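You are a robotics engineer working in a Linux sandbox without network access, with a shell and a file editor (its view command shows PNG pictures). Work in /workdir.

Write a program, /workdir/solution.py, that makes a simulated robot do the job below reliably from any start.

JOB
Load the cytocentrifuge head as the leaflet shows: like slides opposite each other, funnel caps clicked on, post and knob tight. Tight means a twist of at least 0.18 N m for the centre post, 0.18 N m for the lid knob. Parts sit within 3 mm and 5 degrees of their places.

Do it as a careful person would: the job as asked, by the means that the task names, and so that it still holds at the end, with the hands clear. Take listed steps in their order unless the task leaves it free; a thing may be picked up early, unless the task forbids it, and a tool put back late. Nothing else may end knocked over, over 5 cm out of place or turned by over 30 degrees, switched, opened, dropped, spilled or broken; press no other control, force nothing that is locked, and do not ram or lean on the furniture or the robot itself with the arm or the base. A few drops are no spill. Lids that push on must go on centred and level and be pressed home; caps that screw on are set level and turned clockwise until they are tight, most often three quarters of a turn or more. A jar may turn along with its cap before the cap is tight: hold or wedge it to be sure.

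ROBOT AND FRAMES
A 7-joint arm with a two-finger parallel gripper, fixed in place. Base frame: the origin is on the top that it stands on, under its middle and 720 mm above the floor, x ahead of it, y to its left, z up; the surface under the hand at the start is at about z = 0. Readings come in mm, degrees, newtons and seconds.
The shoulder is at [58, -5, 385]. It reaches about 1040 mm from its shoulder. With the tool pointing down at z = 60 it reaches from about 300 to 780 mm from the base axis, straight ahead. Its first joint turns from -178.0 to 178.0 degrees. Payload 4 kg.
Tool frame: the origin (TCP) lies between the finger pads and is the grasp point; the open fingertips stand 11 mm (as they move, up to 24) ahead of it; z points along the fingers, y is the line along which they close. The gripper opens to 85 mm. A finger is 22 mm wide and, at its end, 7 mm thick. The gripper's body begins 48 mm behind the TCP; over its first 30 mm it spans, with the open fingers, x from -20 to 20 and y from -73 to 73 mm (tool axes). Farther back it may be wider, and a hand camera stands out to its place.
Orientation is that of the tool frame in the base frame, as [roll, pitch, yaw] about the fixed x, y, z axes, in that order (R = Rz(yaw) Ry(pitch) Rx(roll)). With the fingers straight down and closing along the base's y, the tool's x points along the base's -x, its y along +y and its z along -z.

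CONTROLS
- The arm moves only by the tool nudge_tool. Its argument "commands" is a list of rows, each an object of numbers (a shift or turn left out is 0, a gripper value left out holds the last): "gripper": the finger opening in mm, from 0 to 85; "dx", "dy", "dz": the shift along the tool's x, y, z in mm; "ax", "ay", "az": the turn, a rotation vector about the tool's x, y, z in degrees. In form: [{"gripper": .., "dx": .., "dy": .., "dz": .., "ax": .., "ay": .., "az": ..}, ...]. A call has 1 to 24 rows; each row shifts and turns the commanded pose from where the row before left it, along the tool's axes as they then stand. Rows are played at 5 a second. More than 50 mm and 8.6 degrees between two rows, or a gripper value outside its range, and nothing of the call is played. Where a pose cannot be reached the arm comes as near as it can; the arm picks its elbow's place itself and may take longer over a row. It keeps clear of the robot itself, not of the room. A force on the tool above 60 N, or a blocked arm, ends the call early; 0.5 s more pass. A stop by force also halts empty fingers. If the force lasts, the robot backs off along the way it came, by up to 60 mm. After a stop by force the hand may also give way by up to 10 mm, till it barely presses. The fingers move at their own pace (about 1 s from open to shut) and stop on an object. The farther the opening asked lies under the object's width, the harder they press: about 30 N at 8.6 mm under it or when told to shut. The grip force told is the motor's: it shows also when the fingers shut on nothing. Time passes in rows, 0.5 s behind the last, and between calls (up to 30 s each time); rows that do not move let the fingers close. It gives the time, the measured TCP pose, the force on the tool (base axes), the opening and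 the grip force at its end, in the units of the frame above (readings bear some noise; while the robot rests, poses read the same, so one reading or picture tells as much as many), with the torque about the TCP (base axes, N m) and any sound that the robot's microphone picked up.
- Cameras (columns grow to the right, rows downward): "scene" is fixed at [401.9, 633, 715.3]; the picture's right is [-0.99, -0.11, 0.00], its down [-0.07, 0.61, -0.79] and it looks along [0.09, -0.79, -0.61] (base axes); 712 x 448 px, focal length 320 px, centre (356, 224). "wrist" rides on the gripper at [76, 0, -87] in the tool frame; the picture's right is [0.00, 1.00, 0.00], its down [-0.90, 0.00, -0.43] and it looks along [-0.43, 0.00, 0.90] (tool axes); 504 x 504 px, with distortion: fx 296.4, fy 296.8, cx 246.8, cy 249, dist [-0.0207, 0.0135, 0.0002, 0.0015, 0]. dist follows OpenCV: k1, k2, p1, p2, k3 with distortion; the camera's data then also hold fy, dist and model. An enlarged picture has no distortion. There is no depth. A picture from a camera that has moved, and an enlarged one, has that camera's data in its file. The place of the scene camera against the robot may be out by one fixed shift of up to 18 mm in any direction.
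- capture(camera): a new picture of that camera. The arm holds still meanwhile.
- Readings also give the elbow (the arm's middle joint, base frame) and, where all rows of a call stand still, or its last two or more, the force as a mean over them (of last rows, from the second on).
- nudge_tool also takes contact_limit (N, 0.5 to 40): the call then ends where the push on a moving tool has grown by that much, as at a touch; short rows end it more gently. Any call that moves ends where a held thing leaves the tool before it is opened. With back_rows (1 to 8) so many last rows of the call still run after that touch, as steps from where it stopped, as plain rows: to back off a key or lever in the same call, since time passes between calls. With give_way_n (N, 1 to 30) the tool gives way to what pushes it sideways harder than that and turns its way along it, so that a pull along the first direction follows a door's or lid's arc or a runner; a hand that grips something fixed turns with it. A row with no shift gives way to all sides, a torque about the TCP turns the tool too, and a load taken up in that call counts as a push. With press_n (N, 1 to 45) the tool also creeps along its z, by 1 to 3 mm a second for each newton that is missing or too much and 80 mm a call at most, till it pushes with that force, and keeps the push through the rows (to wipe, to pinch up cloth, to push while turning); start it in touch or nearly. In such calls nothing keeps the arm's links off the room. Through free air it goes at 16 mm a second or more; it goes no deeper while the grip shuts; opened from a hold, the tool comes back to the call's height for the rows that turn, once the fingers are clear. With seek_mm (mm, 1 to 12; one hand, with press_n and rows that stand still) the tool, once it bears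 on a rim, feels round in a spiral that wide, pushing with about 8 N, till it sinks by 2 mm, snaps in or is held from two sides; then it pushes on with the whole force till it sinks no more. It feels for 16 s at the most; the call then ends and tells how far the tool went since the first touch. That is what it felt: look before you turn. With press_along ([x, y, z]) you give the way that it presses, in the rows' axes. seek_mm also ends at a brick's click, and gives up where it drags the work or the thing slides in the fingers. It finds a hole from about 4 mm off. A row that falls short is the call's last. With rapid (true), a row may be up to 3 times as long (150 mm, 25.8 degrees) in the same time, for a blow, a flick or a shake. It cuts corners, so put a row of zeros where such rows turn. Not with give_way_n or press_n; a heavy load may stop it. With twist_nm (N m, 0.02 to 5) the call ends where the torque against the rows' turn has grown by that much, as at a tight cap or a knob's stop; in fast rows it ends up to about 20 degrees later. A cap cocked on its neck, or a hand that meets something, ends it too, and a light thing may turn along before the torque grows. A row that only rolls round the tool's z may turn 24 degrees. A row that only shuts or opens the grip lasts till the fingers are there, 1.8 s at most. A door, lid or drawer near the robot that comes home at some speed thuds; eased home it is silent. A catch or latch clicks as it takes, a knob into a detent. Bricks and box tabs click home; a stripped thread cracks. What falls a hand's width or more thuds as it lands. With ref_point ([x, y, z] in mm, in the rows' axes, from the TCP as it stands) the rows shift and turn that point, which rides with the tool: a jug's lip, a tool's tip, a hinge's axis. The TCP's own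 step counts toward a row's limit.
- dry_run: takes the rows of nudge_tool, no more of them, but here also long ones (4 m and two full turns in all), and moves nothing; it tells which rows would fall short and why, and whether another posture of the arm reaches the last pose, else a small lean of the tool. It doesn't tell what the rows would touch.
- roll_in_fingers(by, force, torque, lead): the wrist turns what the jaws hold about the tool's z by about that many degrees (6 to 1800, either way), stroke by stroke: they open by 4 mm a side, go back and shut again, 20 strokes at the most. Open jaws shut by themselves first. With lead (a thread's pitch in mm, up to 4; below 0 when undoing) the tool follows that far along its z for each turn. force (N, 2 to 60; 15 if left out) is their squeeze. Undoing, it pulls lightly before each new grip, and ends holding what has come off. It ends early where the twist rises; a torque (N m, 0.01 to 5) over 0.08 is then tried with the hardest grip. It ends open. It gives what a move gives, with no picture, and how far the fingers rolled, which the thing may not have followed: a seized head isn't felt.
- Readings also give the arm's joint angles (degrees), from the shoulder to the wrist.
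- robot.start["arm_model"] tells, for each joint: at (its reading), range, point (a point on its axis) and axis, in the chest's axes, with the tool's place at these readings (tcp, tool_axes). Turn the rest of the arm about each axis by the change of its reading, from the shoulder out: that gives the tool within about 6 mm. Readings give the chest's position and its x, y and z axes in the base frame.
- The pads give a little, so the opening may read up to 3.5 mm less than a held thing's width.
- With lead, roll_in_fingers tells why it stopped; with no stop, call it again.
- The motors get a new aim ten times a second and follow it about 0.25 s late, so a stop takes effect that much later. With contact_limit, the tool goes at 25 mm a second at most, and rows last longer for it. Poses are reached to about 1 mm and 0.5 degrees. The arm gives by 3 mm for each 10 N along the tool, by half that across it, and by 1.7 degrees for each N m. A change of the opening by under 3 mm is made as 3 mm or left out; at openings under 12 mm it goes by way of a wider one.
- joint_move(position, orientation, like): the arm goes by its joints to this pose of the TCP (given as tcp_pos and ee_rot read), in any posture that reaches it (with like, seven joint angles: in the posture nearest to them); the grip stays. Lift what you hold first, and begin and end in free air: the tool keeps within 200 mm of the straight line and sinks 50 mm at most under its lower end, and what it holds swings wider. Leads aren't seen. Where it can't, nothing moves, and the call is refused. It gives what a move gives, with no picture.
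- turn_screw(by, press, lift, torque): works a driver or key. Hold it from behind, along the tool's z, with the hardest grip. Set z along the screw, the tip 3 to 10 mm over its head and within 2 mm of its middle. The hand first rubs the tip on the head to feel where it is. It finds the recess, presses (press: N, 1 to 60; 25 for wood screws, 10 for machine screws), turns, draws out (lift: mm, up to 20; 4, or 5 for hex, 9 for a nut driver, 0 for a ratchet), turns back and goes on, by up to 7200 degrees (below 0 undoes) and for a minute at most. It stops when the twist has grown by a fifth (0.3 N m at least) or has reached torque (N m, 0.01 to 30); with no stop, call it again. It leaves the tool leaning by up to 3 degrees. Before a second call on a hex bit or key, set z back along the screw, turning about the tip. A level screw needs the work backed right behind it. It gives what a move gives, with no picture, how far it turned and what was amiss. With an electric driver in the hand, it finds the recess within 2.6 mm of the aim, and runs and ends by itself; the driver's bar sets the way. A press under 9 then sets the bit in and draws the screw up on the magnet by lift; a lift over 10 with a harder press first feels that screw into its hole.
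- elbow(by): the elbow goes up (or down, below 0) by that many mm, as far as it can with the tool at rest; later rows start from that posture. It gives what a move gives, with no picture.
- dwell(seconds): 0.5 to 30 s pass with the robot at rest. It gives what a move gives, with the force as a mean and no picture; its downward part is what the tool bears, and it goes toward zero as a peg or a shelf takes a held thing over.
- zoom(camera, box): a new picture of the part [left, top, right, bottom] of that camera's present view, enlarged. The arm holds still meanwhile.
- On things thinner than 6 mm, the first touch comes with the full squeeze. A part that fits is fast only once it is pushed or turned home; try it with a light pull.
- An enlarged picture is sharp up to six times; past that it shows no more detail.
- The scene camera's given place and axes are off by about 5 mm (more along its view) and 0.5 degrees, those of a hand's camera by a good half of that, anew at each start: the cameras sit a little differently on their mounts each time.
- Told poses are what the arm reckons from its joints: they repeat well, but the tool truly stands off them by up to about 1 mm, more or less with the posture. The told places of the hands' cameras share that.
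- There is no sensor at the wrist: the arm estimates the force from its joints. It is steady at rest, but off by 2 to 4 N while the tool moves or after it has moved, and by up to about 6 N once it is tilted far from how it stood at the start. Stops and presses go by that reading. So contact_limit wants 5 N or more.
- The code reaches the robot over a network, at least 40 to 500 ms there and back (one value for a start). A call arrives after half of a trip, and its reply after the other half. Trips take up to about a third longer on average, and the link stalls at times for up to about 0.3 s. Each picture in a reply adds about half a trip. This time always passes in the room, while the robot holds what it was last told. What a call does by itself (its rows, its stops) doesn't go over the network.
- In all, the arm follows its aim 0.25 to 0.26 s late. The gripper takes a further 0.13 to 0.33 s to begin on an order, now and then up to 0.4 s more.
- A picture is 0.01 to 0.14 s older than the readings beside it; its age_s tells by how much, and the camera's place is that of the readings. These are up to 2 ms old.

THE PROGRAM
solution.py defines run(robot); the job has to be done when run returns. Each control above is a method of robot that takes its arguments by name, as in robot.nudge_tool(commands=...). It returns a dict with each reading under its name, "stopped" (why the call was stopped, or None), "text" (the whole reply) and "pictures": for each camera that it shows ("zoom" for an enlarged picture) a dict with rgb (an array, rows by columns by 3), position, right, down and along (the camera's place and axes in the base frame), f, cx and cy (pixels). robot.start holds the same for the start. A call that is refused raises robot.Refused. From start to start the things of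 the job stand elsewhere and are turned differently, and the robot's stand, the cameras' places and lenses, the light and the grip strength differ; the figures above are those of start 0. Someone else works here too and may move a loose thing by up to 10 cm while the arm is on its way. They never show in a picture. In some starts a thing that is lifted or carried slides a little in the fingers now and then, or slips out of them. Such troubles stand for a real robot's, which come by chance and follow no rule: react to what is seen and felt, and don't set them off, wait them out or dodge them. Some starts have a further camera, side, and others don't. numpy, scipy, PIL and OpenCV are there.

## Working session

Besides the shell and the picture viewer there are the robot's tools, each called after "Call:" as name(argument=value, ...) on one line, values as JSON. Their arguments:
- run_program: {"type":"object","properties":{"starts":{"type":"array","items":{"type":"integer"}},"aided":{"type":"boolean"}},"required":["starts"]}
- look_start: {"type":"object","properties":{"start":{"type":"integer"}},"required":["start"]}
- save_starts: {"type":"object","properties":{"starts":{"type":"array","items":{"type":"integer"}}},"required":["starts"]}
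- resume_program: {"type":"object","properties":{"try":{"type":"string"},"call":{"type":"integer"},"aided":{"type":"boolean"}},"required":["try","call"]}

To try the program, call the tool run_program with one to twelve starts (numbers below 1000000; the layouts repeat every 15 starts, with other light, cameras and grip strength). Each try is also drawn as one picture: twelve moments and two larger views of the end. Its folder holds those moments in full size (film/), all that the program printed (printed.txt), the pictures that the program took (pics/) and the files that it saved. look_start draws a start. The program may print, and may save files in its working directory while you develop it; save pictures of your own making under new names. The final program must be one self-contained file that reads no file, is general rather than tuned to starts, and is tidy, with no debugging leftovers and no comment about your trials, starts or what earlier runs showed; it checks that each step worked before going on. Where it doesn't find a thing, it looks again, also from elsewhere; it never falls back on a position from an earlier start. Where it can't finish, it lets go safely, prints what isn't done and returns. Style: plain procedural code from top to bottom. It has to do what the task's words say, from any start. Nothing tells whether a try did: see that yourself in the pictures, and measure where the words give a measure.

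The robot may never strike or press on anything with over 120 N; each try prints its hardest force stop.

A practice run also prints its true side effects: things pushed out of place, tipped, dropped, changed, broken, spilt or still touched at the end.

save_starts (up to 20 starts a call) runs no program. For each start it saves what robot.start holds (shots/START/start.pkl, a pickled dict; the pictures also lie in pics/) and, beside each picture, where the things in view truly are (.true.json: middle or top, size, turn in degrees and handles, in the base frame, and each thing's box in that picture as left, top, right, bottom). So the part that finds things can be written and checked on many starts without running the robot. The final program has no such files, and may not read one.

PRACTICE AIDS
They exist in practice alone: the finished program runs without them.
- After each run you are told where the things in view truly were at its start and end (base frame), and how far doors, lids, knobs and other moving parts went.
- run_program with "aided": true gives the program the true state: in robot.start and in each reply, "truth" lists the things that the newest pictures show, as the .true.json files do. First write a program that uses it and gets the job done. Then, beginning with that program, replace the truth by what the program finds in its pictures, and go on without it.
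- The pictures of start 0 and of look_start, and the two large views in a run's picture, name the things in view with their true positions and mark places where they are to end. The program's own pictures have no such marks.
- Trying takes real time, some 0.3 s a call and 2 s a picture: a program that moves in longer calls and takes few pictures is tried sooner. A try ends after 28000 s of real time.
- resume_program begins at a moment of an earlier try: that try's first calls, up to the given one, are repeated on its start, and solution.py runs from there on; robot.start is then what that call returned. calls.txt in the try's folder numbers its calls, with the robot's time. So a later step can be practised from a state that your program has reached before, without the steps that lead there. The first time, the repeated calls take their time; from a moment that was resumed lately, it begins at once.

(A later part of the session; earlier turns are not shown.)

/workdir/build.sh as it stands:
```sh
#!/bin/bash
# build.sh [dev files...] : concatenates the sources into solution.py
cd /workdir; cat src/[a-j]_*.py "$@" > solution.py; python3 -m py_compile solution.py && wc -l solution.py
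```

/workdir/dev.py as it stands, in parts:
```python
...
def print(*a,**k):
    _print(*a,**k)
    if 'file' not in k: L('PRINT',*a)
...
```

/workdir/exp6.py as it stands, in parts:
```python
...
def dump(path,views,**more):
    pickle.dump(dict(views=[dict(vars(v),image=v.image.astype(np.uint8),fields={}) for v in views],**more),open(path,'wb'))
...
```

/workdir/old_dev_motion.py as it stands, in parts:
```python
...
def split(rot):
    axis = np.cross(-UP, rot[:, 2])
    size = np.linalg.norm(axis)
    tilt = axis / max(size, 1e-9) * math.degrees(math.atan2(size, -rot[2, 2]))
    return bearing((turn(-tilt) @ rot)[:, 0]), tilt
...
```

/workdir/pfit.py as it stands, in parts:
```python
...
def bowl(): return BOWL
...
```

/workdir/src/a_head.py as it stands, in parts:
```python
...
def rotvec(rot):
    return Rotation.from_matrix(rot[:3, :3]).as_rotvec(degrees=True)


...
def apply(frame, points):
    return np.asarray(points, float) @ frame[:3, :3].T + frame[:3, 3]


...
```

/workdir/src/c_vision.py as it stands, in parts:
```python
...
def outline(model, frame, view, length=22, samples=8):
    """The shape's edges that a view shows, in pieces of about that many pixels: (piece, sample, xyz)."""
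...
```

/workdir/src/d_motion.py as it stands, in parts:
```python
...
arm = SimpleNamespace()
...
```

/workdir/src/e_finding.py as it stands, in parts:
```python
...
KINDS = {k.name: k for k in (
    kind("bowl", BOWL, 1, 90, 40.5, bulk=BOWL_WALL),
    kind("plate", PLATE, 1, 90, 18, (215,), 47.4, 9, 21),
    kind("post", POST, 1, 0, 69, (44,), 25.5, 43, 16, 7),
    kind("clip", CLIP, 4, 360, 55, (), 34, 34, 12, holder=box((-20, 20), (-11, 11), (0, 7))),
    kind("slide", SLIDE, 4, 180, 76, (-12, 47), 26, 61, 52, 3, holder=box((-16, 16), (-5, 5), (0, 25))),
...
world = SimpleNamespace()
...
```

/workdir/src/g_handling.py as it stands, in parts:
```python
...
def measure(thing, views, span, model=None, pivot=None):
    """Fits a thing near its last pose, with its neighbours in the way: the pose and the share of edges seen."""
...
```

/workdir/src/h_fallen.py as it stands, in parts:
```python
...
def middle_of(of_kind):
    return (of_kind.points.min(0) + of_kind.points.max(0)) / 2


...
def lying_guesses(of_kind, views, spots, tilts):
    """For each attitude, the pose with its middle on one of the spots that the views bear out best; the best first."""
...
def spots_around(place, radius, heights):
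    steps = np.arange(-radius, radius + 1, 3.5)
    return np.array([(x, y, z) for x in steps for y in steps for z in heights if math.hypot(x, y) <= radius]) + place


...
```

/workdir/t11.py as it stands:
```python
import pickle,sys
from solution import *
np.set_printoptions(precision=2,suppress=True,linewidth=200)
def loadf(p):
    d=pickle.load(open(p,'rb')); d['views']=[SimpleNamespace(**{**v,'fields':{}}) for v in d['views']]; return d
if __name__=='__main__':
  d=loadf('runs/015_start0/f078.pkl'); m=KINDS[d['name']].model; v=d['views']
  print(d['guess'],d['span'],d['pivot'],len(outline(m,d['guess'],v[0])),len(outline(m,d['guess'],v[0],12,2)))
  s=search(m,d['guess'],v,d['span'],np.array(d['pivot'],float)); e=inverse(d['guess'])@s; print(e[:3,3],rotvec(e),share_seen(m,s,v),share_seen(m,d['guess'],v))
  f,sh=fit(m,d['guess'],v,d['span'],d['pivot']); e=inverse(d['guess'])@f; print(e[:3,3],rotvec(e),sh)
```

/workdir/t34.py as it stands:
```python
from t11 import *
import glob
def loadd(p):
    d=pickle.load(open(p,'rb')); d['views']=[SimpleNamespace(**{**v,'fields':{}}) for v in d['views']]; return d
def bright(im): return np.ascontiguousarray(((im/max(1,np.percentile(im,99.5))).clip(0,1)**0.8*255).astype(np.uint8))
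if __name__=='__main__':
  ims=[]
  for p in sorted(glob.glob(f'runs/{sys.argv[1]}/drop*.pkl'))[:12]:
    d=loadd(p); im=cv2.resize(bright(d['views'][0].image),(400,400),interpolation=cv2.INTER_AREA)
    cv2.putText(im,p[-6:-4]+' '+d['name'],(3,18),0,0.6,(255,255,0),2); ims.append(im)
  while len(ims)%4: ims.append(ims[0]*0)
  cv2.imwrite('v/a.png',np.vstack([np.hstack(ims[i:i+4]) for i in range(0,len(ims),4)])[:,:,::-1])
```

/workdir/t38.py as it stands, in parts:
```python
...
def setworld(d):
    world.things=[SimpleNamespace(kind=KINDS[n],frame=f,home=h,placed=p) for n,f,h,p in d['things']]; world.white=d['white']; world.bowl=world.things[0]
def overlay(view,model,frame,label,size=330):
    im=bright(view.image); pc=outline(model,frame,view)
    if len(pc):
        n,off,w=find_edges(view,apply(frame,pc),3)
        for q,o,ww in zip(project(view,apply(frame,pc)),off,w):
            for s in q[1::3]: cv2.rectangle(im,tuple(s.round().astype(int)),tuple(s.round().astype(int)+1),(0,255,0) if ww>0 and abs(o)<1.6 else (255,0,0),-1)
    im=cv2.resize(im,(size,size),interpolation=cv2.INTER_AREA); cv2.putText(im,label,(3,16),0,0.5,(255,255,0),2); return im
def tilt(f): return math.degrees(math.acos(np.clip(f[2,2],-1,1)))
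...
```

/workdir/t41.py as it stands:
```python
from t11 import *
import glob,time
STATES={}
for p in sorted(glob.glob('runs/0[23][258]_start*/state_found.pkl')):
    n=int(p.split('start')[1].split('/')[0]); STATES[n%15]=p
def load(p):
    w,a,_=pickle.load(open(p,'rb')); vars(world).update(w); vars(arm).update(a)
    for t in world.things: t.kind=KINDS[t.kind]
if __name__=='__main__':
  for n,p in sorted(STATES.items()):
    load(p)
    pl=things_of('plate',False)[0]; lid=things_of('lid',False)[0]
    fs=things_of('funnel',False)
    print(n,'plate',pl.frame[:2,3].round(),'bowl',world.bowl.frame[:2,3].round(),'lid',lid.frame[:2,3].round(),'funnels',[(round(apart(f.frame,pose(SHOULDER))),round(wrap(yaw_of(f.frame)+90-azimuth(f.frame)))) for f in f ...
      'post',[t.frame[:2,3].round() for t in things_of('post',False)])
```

```bash
cd /workdir && ./build.sh draft_right.py && cat > t44.py <<'E'
from t38 import *
def fit_lying(thing, views, place, N=10):
    k=thing.kind; pivot=middle_of(k)
    spots = spots_around(place, 11, range(-12, 13, 4))
    t0=time.time(); G=lying_guesses(k, views, spots, range(0, 181, 45)); t1=time.time()
    fits=[]
    for i,(s,thing.frame) in enumerate(G[:N]):
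        f,sh=measure(thing, views, (5,5,5,20,20,25), pivot=pivot); fits.append((f,sh,i))
    t2=time.time()
    fits.sort(key=lambda r:-r[1]); out=[]
    for thing.frame,sh,i in fits[:3]:
        f,s2=measure(thing, views, (2,2,2,6,6,8), pivot=pivot); out.append((f,s2,sh,i))
    return sorted(out,key=lambda r:-r[1]),(t1-t0,t2-t1)
if __name__=='__main__':
  ims=[]; rng=np.random.default_rng(1)
  for p in sys.argv[2:]:
    r,n=p.split(':'); d=loadd(f'runs/032_start{r}/drop{int(n):02d}.pkl'); setworld(d); k=KINDS[d['name']]; views=d['views'][3:]
    if not views: continue
    c=np.array(d['mine'][0]['centre'])+rng.uniform(-4,4,3)
    t=SimpleNamespace(kind=k,frame=None); out,ts=fit_lying(t,views,c)
    print(p,k.name,d['mine'][0]['centre'],d['mine'][0]['tilt'],'%.0fs %.0fs'%ts,' | '.join('%s t%.0f %.2f(%.2f #%d) n%d'%(apply(f,middle_of(k)).round(),tilt(f),s,s0,i,sum(len(outline(k.model,f,v)) for v in views)) for f,s,s0,i in out),flush=True)
    if out: ims.append(overlay(views[0],k.model,out[0][0],'%s %.2f'%(p,out[0][1]),300))
  while len(ims)%4: ims.append(ims[0]*0)
  cv2.imwrite(sys.argv[1],np.vstack([np.hstack(ims[i:i+4]) for i in range(0,len(ims),4)])[:,:,::-1])
E
timeout 570 python3 t44.py v/a.png 1:1 1:2 1:4 1:5 1:7 1:8 1:10 1:11 1:12 51:1 51:2 51:5 > o1.txt 2>&1 &
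timeout 570 python3 t44.py v/b.png 10:1 10:2 10:4 10:5 10:7 10:8 10:10 10:11 10:12 51:6 51:8 51:9 51:11 51:12; wait; cat o1.txt
```

```text
1592 solution.py
10:1 clip [628.0, 34.0, 8.0] 90 4s 5s [627.  33.   8.] t89 0.92(0.92 #0) n191 | [627.  33.   8.] t89 0.92(0.92 #3) n191 | [627.  33.   8.] t90 0.90(0.90 #1) n186
10:2 funnel [598.0, -43.0, 44.0] 65 3s 5s [598. -45.  44.] t64 0.93(0.93 #0) n357 | [598. -45.  44.] t64 0.93(0.93 #2) n357 | [598. -45.  44.] t64 0.93(0.89 #1) n357
10:4 clip [327.0, 316.0, 12.0] 90 4s 5s [327. 316.  13.] t90 0.82(0.80 #3) n355 | [327. 316.  12.] t87 0.77(0.77 #1) n196 | [327. 316.  12.] t87 0.76(0.76 #7) n196
10:5 funnel [763.0, -129.0, 20.0] 90 2s 4s [ 763. -130.   19.] t90 0.87(0.87 #0) n232 | [ 757. -129.    6.] t139 0.46(0.44 #2) n312 | [ 764. -126.    3.] t80 0.44(0.42 #6) n277
10:7 clip [546.0, 114.0, 8.0] 90 4s 5s [546. 113.   8.] t90 0.79(0.79 #0) n384 | [546. 113.   7.] t90 0.65(0.65 #1) n217 | [546. 114.   7.] t90 0.64(0.64 #2) n219
10:8 funnel [852.0, -153.0, 16.0] 75 2s 5s [ 852. -154.   17.] t74 0.71(0.54 #0) n356 | [ 841. -154.   13.] t106 0.61(0.52 #8) n325 | [ 867. -165.   13.] t90 0.48(0.45 #3) n337
10:10 clip [474.0, -40.0, 32.0] 91 4s 5s [473. -41.  32.] t91 0.92(0.93 #2) n352 | [473. -41.  32.] t91 0.92(0.60 #0) n352 | [477. -38.  23.] t89 0.53(0.56 #8) n307
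10:11 funnel [885.0, -242.0, 30.0] 70 2s 4s [ 884. -242.   30.] t70 0.80(0.81 #0) n250 | [ 884. -242.   30.] t70 0.80(0.75 #5) n250 | [ 884. -242.   30.] t70 0.80(0.80 #6) n250
10:12 cap [696.0, -136.0, 10.0] 0 0s 2s [ 695. -138.   10.] t1 0.96(0.67 #4) n111 | [ 695. -138.   10.] t1 0.94(0.94 #0) n112 | [ 695. -138.   10.] t1 0.92(0.70 #9) n111
51:6 funnel [746.0, -207.0, 26.0] 108 3s 3s [ 746. -206.   26.] t108 0.90(0.91 #0) n224 | [ 746. -206.   26.] t108 0.90(0.90 #2) n224 | [ 746. -206.   26.] t108 0.90(0.62 #6) n224
51:8 clip [470.0, -73.0, 35.0] 90 5s 4s [469. -72.  35.] t90 0.88(0.88 #0) n389 | [469. -72.  35.] t90 0.88(0.88 #1) n389 | [469. -73.  34.] t90 0.74(0.73 #7) n225
51:9 funnel [497.0, -120.0, 31.0] 78 3s 3s [ 497. -119.   32.] t78 0.78(0.78 #3) n384 | [ 497. -119.   32.] t78 0.77(0.55 #1) n384 | [ 494. -118.   27.] t78 0.67(0.66 #2) n284
51:11 funnel [809.0, -224.0, 16.0] 81 3s 3s [ 809. -223.   16.] t81 0.85(0.85 #0) n399 | [ 798. -229.   14.] t99 0.65(0.66 #2) n375 | [ 811. -226.   15.] t81 0.56(0.51 #1) n294
51:12 cap [500.0, -160.0, 31.0] 83 0s 1s [ 500. -159.   32.] t83 0.78(0.78 #3) n110 | [ 500. -159.   32.] t83 0.75(0.73 #2) n110 | [ 500. -159.   33.] t97 0.70(0.70 #0) n125
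1:1 clip [373.0, 315.0, 16.0] 90 4s 5s [373. 315.  16.] t90 0.92(0.92 #0) n363 | [373. 315.  16.] t90 0.92(0.92 #3) n363 | [373. 315.  16.] t90 0.92(0.92 #6) n363
1:2 funnel [863.0, -57.0, 17.0] 90 3s 6s [863. -57.  18.] t90 0.93(0.93 #0) n249 | [863. -57.  18.] t90 0.93(0.93 #1) n249 | [860. -47.  15.] t90 0.52(0.50 #5) n287
1:4 clip [535.0, 29.0, 26.0] 90 4s 5s [535.  29.  27.] t90 0.75(0.75 #5) n374 | [535.  29.  27.] t90 0.75(0.75 #0) n374 | [535.  29.  27.] t91 0.70(0.67 #2) n218
1:5 funnel [791.0, -26.0, 17.0] 78 3s 5s [791. -27.  18.] t78 0.91(0.90 #1) n374 | [780. -26.  15.] t102 0.74(0.73 #3) n338 | [792. -29.  13.] t78 0.64(0.62 #9) n307
1:7 clip [587.0, 29.0, 40.0] 95 4s 5s [587.  29.  41.] t95 0.88(0.88 #0) n374 | [587.  28.  41.] t97 0.75(0.78 #3) n210 | [587.  29.  41.] t85 0.74(0.73 #2) n213
1:8 funnel [715.0, 21.0, 10.0] 81 2s 5s [715.  21.  11.] t81 0.91(0.91 #2) n361 | [715.  22.   6.] t81 0.64(0.65 #3) n251 | [715.  22.   6.] t81 0.64(0.64 #5) n251
1:10 clip [447.0, 277.0, 17.0] 93 4s 4s [447. 276.  18.] t93 0.91(0.92 #5) n194 | [447. 276.  18.] t93 0.91(0.91 #6) n194 | [447. 276.  18.] t93 0.91(0.91 #0) n194
1:11 funnel [774.0, -74.0, 20.0] 90 2s 4s [774. -74.  20.] t90 0.91(0.90 #0) n225 | [776. -70.  24.] t90 0.58(0.46 #2) n272 | [776. -71.  22.] t90 0.58(0.57 #1) n229
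1:12 cap [545.0, -84.0, 24.0] 180 0s 3s [545. -84.  24.] t180 0.83(0.83 #0) n123 | [545. -84.  26.] t5 0.70(0.70 #1) n107 | [545. -84.  26.] t5 0.69(0.57 #9) n106
51:1 clip [498.0, 34.0, 8.0] 90 5s 4s [497.  35.   9.] t90 0.92(0.92 #1) n193 | [497.  35.   9.] t90 0.92(0.92 #5) n193 | [497.  35.   9.] t90 0.90(0.90 #0) n189
51:2 funnel [528.0, -84.0, 40.0] 84 3s 5s [527. -83.  40.] t84 0.92(0.92 #0) n322 | [527. -83.  40.] t84 0.92(0.92 #6) n322 | [533. -93.  39.] t96 0.72(0.72 #9) n313
51:5 clip [423.0, 148.0, 33.0] 0 5s 4s [422. 148.  33.] t0 0.77(0.77 #1) n416 | [422. 148.  33.] t0 0.77(0.77 #0) n416 | [422. 149.  27.] t180 0.76(0.72 #3) n285
```

View /workdir/v/a.png

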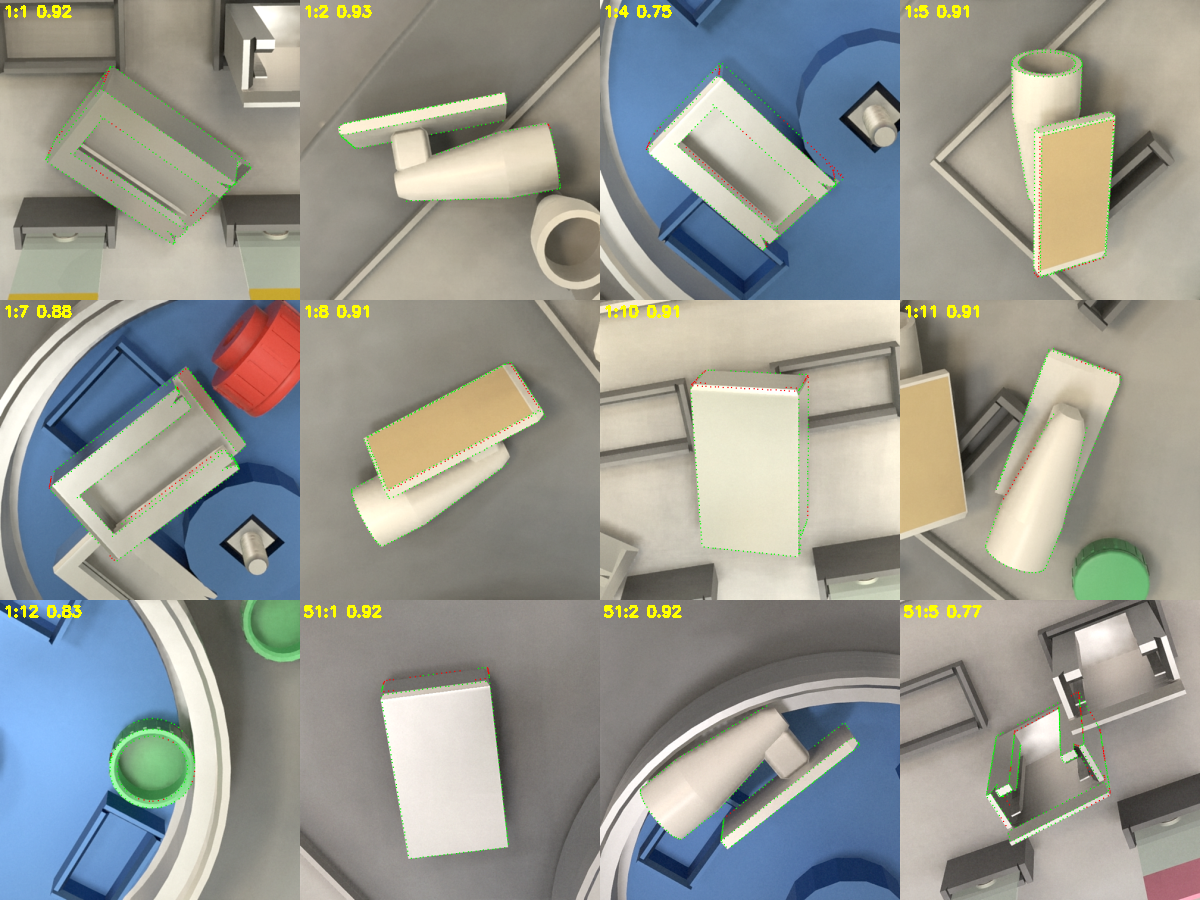

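```bash
cd /workdir && cat > t45.py <<'E'
from t44 import *
res={}
rng=np.random.default_rng(1)
for p in sys.argv[2:]:
    r,n=p.split(':'); d=loadd(f'runs/032_start{r}/drop{int(n):02d}.pkl'); setworld(d); k=KINDS[d['name']]; views=d['views'][3:]
    c=np.array(d['mine'][0]['centre'])
    t=SimpleNamespace(kind=k,frame=None); out,ts=fit_lying(t,views,c); f=out[0][0]; res[p]=f
    print(p,k.name,'up',f[2,:3],'roll from side %.0f'%math.degrees(math.atan2(f[2,1],abs(f[2,0]))),'low %.1f'%apply(f,k.points)[:,2].min(),'%.2f'%out[0][1],flush=True)
pickle.dump(res,open(sys.argv[1],'wb'))
E
python3 t45.py lying1.pkl 1:1 1:2 1:4 1:5 1:7 1:8 1:10 1:11 1:12 51:1 51:2 51:5 51:12 > o1.txt & python3 t45.py lying2.pkl 10:1 10:2 10:4 10:5 10:7 10:8 10:10 10:11 10:12 51:6 51:8 51:9 51:11; wait; cat o1.txt
```

```text
10:1 clip up [0.01 1.   0.01] roll from side 90 low -0.8 0.92
10:2 funnel up [ 0.9  -0.03  0.43] roll from side -2 low 17.0 0.94
10:4 clip up [ 0. -1. -0.] roll from side -90 low 4.5 0.82
10:5 funnel up [ 0. -1.  0.] roll from side -90 low 3.5 0.87
10:7 clip up [-0.01 -1.    0.01] roll from side -90 low -0.7 0.79
10:8 funnel up [0.81 0.52 0.28] roll from side 33 low 3.3 0.72
10:10 clip up [ 0.36 -0.93 -0.01] roll from side -69 low 17.7 0.92
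10:11 funnel up [ 0.08 -0.94  0.34] roll from side -85 low 3.0 0.80
10:12 cap up [0.02 0.02 1.  ] roll from side 42 low 3.9 0.95
51:6 funnel up [-0.   -0.95 -0.3 ] roll from side -90 low 4.4 0.90
51:8 clip up [ 0.59 -0.81  0.01] roll from side -54 low 17.8 0.88
51:9 funnel up [-0.46  0.86  0.22] roll from side 62 low 17.9 0.79
51:11 funnel up [0.65 0.75 0.16] roll from side 49 low 4.2 0.85
1:1 clip up [-0.25 -0.97  0.  ] roll from side -76 low 4.3 0.92
1:2 funnel up [-0.95 -0.3   0.01] roll from side -17 low 0.5 0.93
1:4 clip up [-0.01 -1.    0.  ] roll from side -90 low 18.5 0.75
1:5 funnel up [0.46 0.86 0.21] roll from side 62 low 4.0 0.92
1:7 clip up [ 0.01 -1.   -0.08] roll from side -89 low 30.2 0.88
1:8 funnel up [0.87 0.46 0.16] roll from side 28 low 0.0 0.91
1:10 clip up [ 0.25  0.97 -0.05] roll from side 76 low 4.8 0.91
1:11 funnel up [ 0. -1.  0.] roll from side -90 low 4.6 0.91
1:12 cap up [ 0.  0. -1.] roll from side 42 low 18.4 0.83
51:1 clip up [0.   1.   0.01] roll from side 90 low 0.3 0.92
51:2 funnel up [-0.99  0.12  0.1 ] roll from side 7 low 25.7 0.92
51:5 clip up [-0.   -0.01  1.  ] roll from side -88 low 3.9 0.77
51:12 cap up [-0.01  0.99  0.12] roll from side 90 low 18.1 0.78
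```

```bash
cd /workdir && cat > t46.py <<'E'
from t41 import *
for p in sorted(glob.glob('runs/0[23][258]_start*/state_found.pkl')):
    load(p); print(p.split('/')[1],'bowl %.2f'%world.bowl.share,'mount',arm.mount_error[:3,3],rotvec(arm.mount_error))
E
python3 t46.py; grep -n "SURVEY\|PRINT\|SNAP" runs/028_start46/log.txt | head -20; sed -n '/^42[5-9] /p;/^43[0-9] /p' runs/028_start46/log.txt | cut -c1-220
```

```text
025_start30 bowl 0.85 mount [-2.3  -0.41  0.85] [ 0.16 -0.06  0.08]
025_start31 bowl 0.72 mount [-1.76 -0.09 -4.73] [0.14 0.11 0.02]
025_start32 bowl 0.75 mount [-1.22  2.19  0.84] [ 0.18 -0.08  0.28]
025_start33 bowl 0.69 mount [ 1.3  -3.16  5.32] [ 0.36 -0.29  0.11]
025_start35 bowl 0.80 mount [-0.44  1.81 -3.73] [ 0.15  0.01 -0.25]
025_start37 bowl 0.77 mount [-1.96 -1.62 -3.04] [-0.04 -0.04  0.02]
025_start39 bowl 0.76 mount [0.64 1.16 0.79] [ 0.15 -0.24  0.08]
025_start41 bowl 0.68 mount [ 5.45  2.38 -6.45] [ 0.03 -0.11 -0.31]
025_start43 bowl 0.79 mount [-2.3   2.14 -1.88] [ 0.16  0.15 -0.86]
025_start44 bowl 0.80 mount [ 1.09  0.76 -2.47] [ 0.16 -0.05 -0.1 ]
028_start45 bowl 0.83 mount [0.43 0.21 1.26] [ 0.17 -0.27 -0.27]
028_start46 bowl 0.80 mount [ 0.79 -1.04 -2.82] [0.03 0.12 0.02]
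028_start48 bowl 0.84 mount [-0.86  0.16 -0.55] [ 0.01  0.15 -0.17]
028_start49 bowl 0.84 mount [-2.26  1.44  2.55] [0.06 0.1  0.21]
028_start52 bowl 0.73 mount [-4.4   0.28 -3.04] [-0.06  0.17  0.28]
028_start53 bowl 0.83 mount [ 1.05  2.44 -0.43] [-0.14 -0.14  0.06]
028_start55 bowl 0.91 mount [ 1.34 -1.78 -1.42] [ 0.24 -0.41  0.35]
028_start56 bowl 0.82 mount [-2.97 -1.96  0.56] [-0.12 -0.37  0.2 ]
028_start57 bowl 0.77 mount [ 2.08  0.32 -0.24] [-0.13 -0.25  0.29]
032_start1 bowl 0.69 mount [0.46 0.46 5.99] [ 0.2  -0.21 -0.14]
032_start10 bowl 0.85 mount [ 2.97  0.97 -1.62] [ 0.07 -0.07  0.11]
032_start51 bowl 0.61 mount [ 0.39  1.7  -9.59] [-0.19 -0.23 -0.19]
11:28 SURVEY 0
88:108 SURVEY 1
91:108 SNAP found real 458s
109:123 SNAP plate real 525s
138:147 SNAP post real 758s
233:221 SNAP clips real 980s
308:283 SNAP slides real 1178s
370:328 PRINT the funnel has slipped out of the fingers
381:356 SURVEY 0
432:408 SURVEY 1
487:445 PRINT the arm did not get to [ 904. -177.  129.]: fell short
522:499 SURVEY 1
634:610 SURVEY 0
712:670 PRINT the arm did not get to [ 904. -177.  129.]: fell short
756:731 SURVEY 0
874:852 SURVEY 1
963:923 PRINT the arm did not get to [ 904. -179.  129.]: fell short
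998:977 SURVEY 1
1110:1088 SURVEY 0
1189:1149 PRINT the arm did not get to [ 279. -424.  135.]: fell short
425 nudge_tool 21  t903/1580 [117.8 -95.2 342. ] F [-0.1  1.9  0.4] Tz -0.01 op 0.0 28.6 J [-93 -28 -17 136  -8  70  69] 
426 nudge_tool 21  t904/1581 [117.8 -95.2 342. ] F [-0.3  2.1  0.1] Tz -0.03 op 0.0 28.0 J [-93 -28 -17 136  -8  70  69] 
427 nudge_tool 21  t905/1583 [117.8 -95.2 342. ] F [0.  2.2 0.1] Tz -0.02 op 0.0 28.3 J [-93 -28 -17 136  -8  70  69] 
428 nudge_tool 21  t906/1585 [117.8 -95.2 342. ] F [0.1 1.9 0. ] Tz -0.03 op 0.0 28.5 J [-93 -28 -17 136  -8  70  69] 
429   FIT 164 measure_loose funnel 0.00 d [-0.  0.  0.] [0. 0. 0.] at [376.3 350.7   4. ] y130.2 tilt0.0
429   FIT 165 measure_loose funnel 0.00 d [-0.  0.  0.] [0. 0. 0.] at [373.  356.4   4. ] y110.2 tilt0.0
429   FIT 166 measure_loose funnel 0.00 d [0. 0. 0.] [0. 0. 0.] at [381.4 346.4   4. ] y150.2 tilt0.0
430 nudge_tool 15  t910/1592 [ 591.4 -138.   343.3] F [-0.4  0.6  0.9] Tz -0.02 op 0.0 29.0 J [-169  -47 -117   68  -40   87   29] 
431   FIT 167 measure_loose funnel 0.37 d [14.1  2.3  0. ] [  0.    0.  -16.9] at [ 600.  -127.9    4. ] y27.3 tilt0.0
431   FIT 168 measure_loose funnel 0.28 d [-0.7  0.3  0. ] [0. 0. 4.] at [ 596.2 -135.6    4. ] y28.2 tilt0.0
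431   FIT 169 measure_loose funnel 0.32 d [13.4 -0.2  0. ] [  0.    0.  -16.6] at [ 593.7 -132.7    4. ] y47.6 tilt0.0
432 elbow 0 {'by': 200} t912/1595 [ 591.5 -138.3  343.6] F [-1.3  0.7  0. ] Tz 0.05 op 0.0 28.3 J [-174  -42 -132   68  -30   83   23] 
433 nudge_tool 13  t915/1600 [ 591.7 -138.8  340.4] F [0.6 0.6 0.1] Tz 0.01 op 0.0 28.3 J [-173  -42 -131   68  -31   83   94] 
434   FIT 170 measure_loose funnel 0.37 d [11.8 -8.3  0. ] [  0.    0.  -15.5] at [ 605.7 -137.1    4. ] y28.7 tilt0.0
434   FIT 171 measure_loose funnel 0.33 d [-0.2 -0.4  0. ] [ 0.   0.  -0.6] at [ 596.9 -136.1    4. ] y23.6 tilt0.0
434   FIT 172 measure_loose funnel 0.29 d [-5.5 -9.9  0. ] [ 0.   0.  -6.7] at [ 594.2 -154.     4. ] y57.6 tilt0.0
434 THINGS knob[280. 260.] y6 0.98; cap[ 681. -128.] y0 1.00; cap[723. -90.] y-6 1.00; cap[ 597. -205.] y6 1.00; cap[ 639. -167.] y6 0.74; lid[ 753. -272.] y6 0.93; funnel[ 923. -206.] y132 0.85;
435 elbow 0 {'by': 200} t918/1605 [ 591.7 -138.7  340.6] F [0.  1.8 0.2] Tz 0.01 op 0.0 28.4 J [-175  -41 -134   68  -29   82   92] 
436 nudge_tool 24  t923/1611 [ 872.  -171.8  340.7] F [-2.1  2.5 -0.8] Tz -0.03 op 40.0 0.1 J [-175  -72  -82   27  -82   77  169] 
437 nudge_tool 1  t923/1612 [ 871.8 -172.1  340.5] F [-1.7  2.4 -0.1] Tz -0.08 op 40.0 0.0 J [-175  -72  -82   28  -82   77  169] 
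438 elbow 0 {'by': 200} t924/1613 [ 871.9 -172.1  340.9] F [-0.4  2.3 -1.5] Tz -0.16 op 40.0 0.0 J [-175  -72  -85   27  -80   76  169] 
439 nudge_tool 10  t925/1615 [ 878.8 -173.4  339.8] F [-1.   1.9 -1.1] Tz -0.07 op 40.0 0.1 J [-176  -72  -86   27  -80   75  172] 
```

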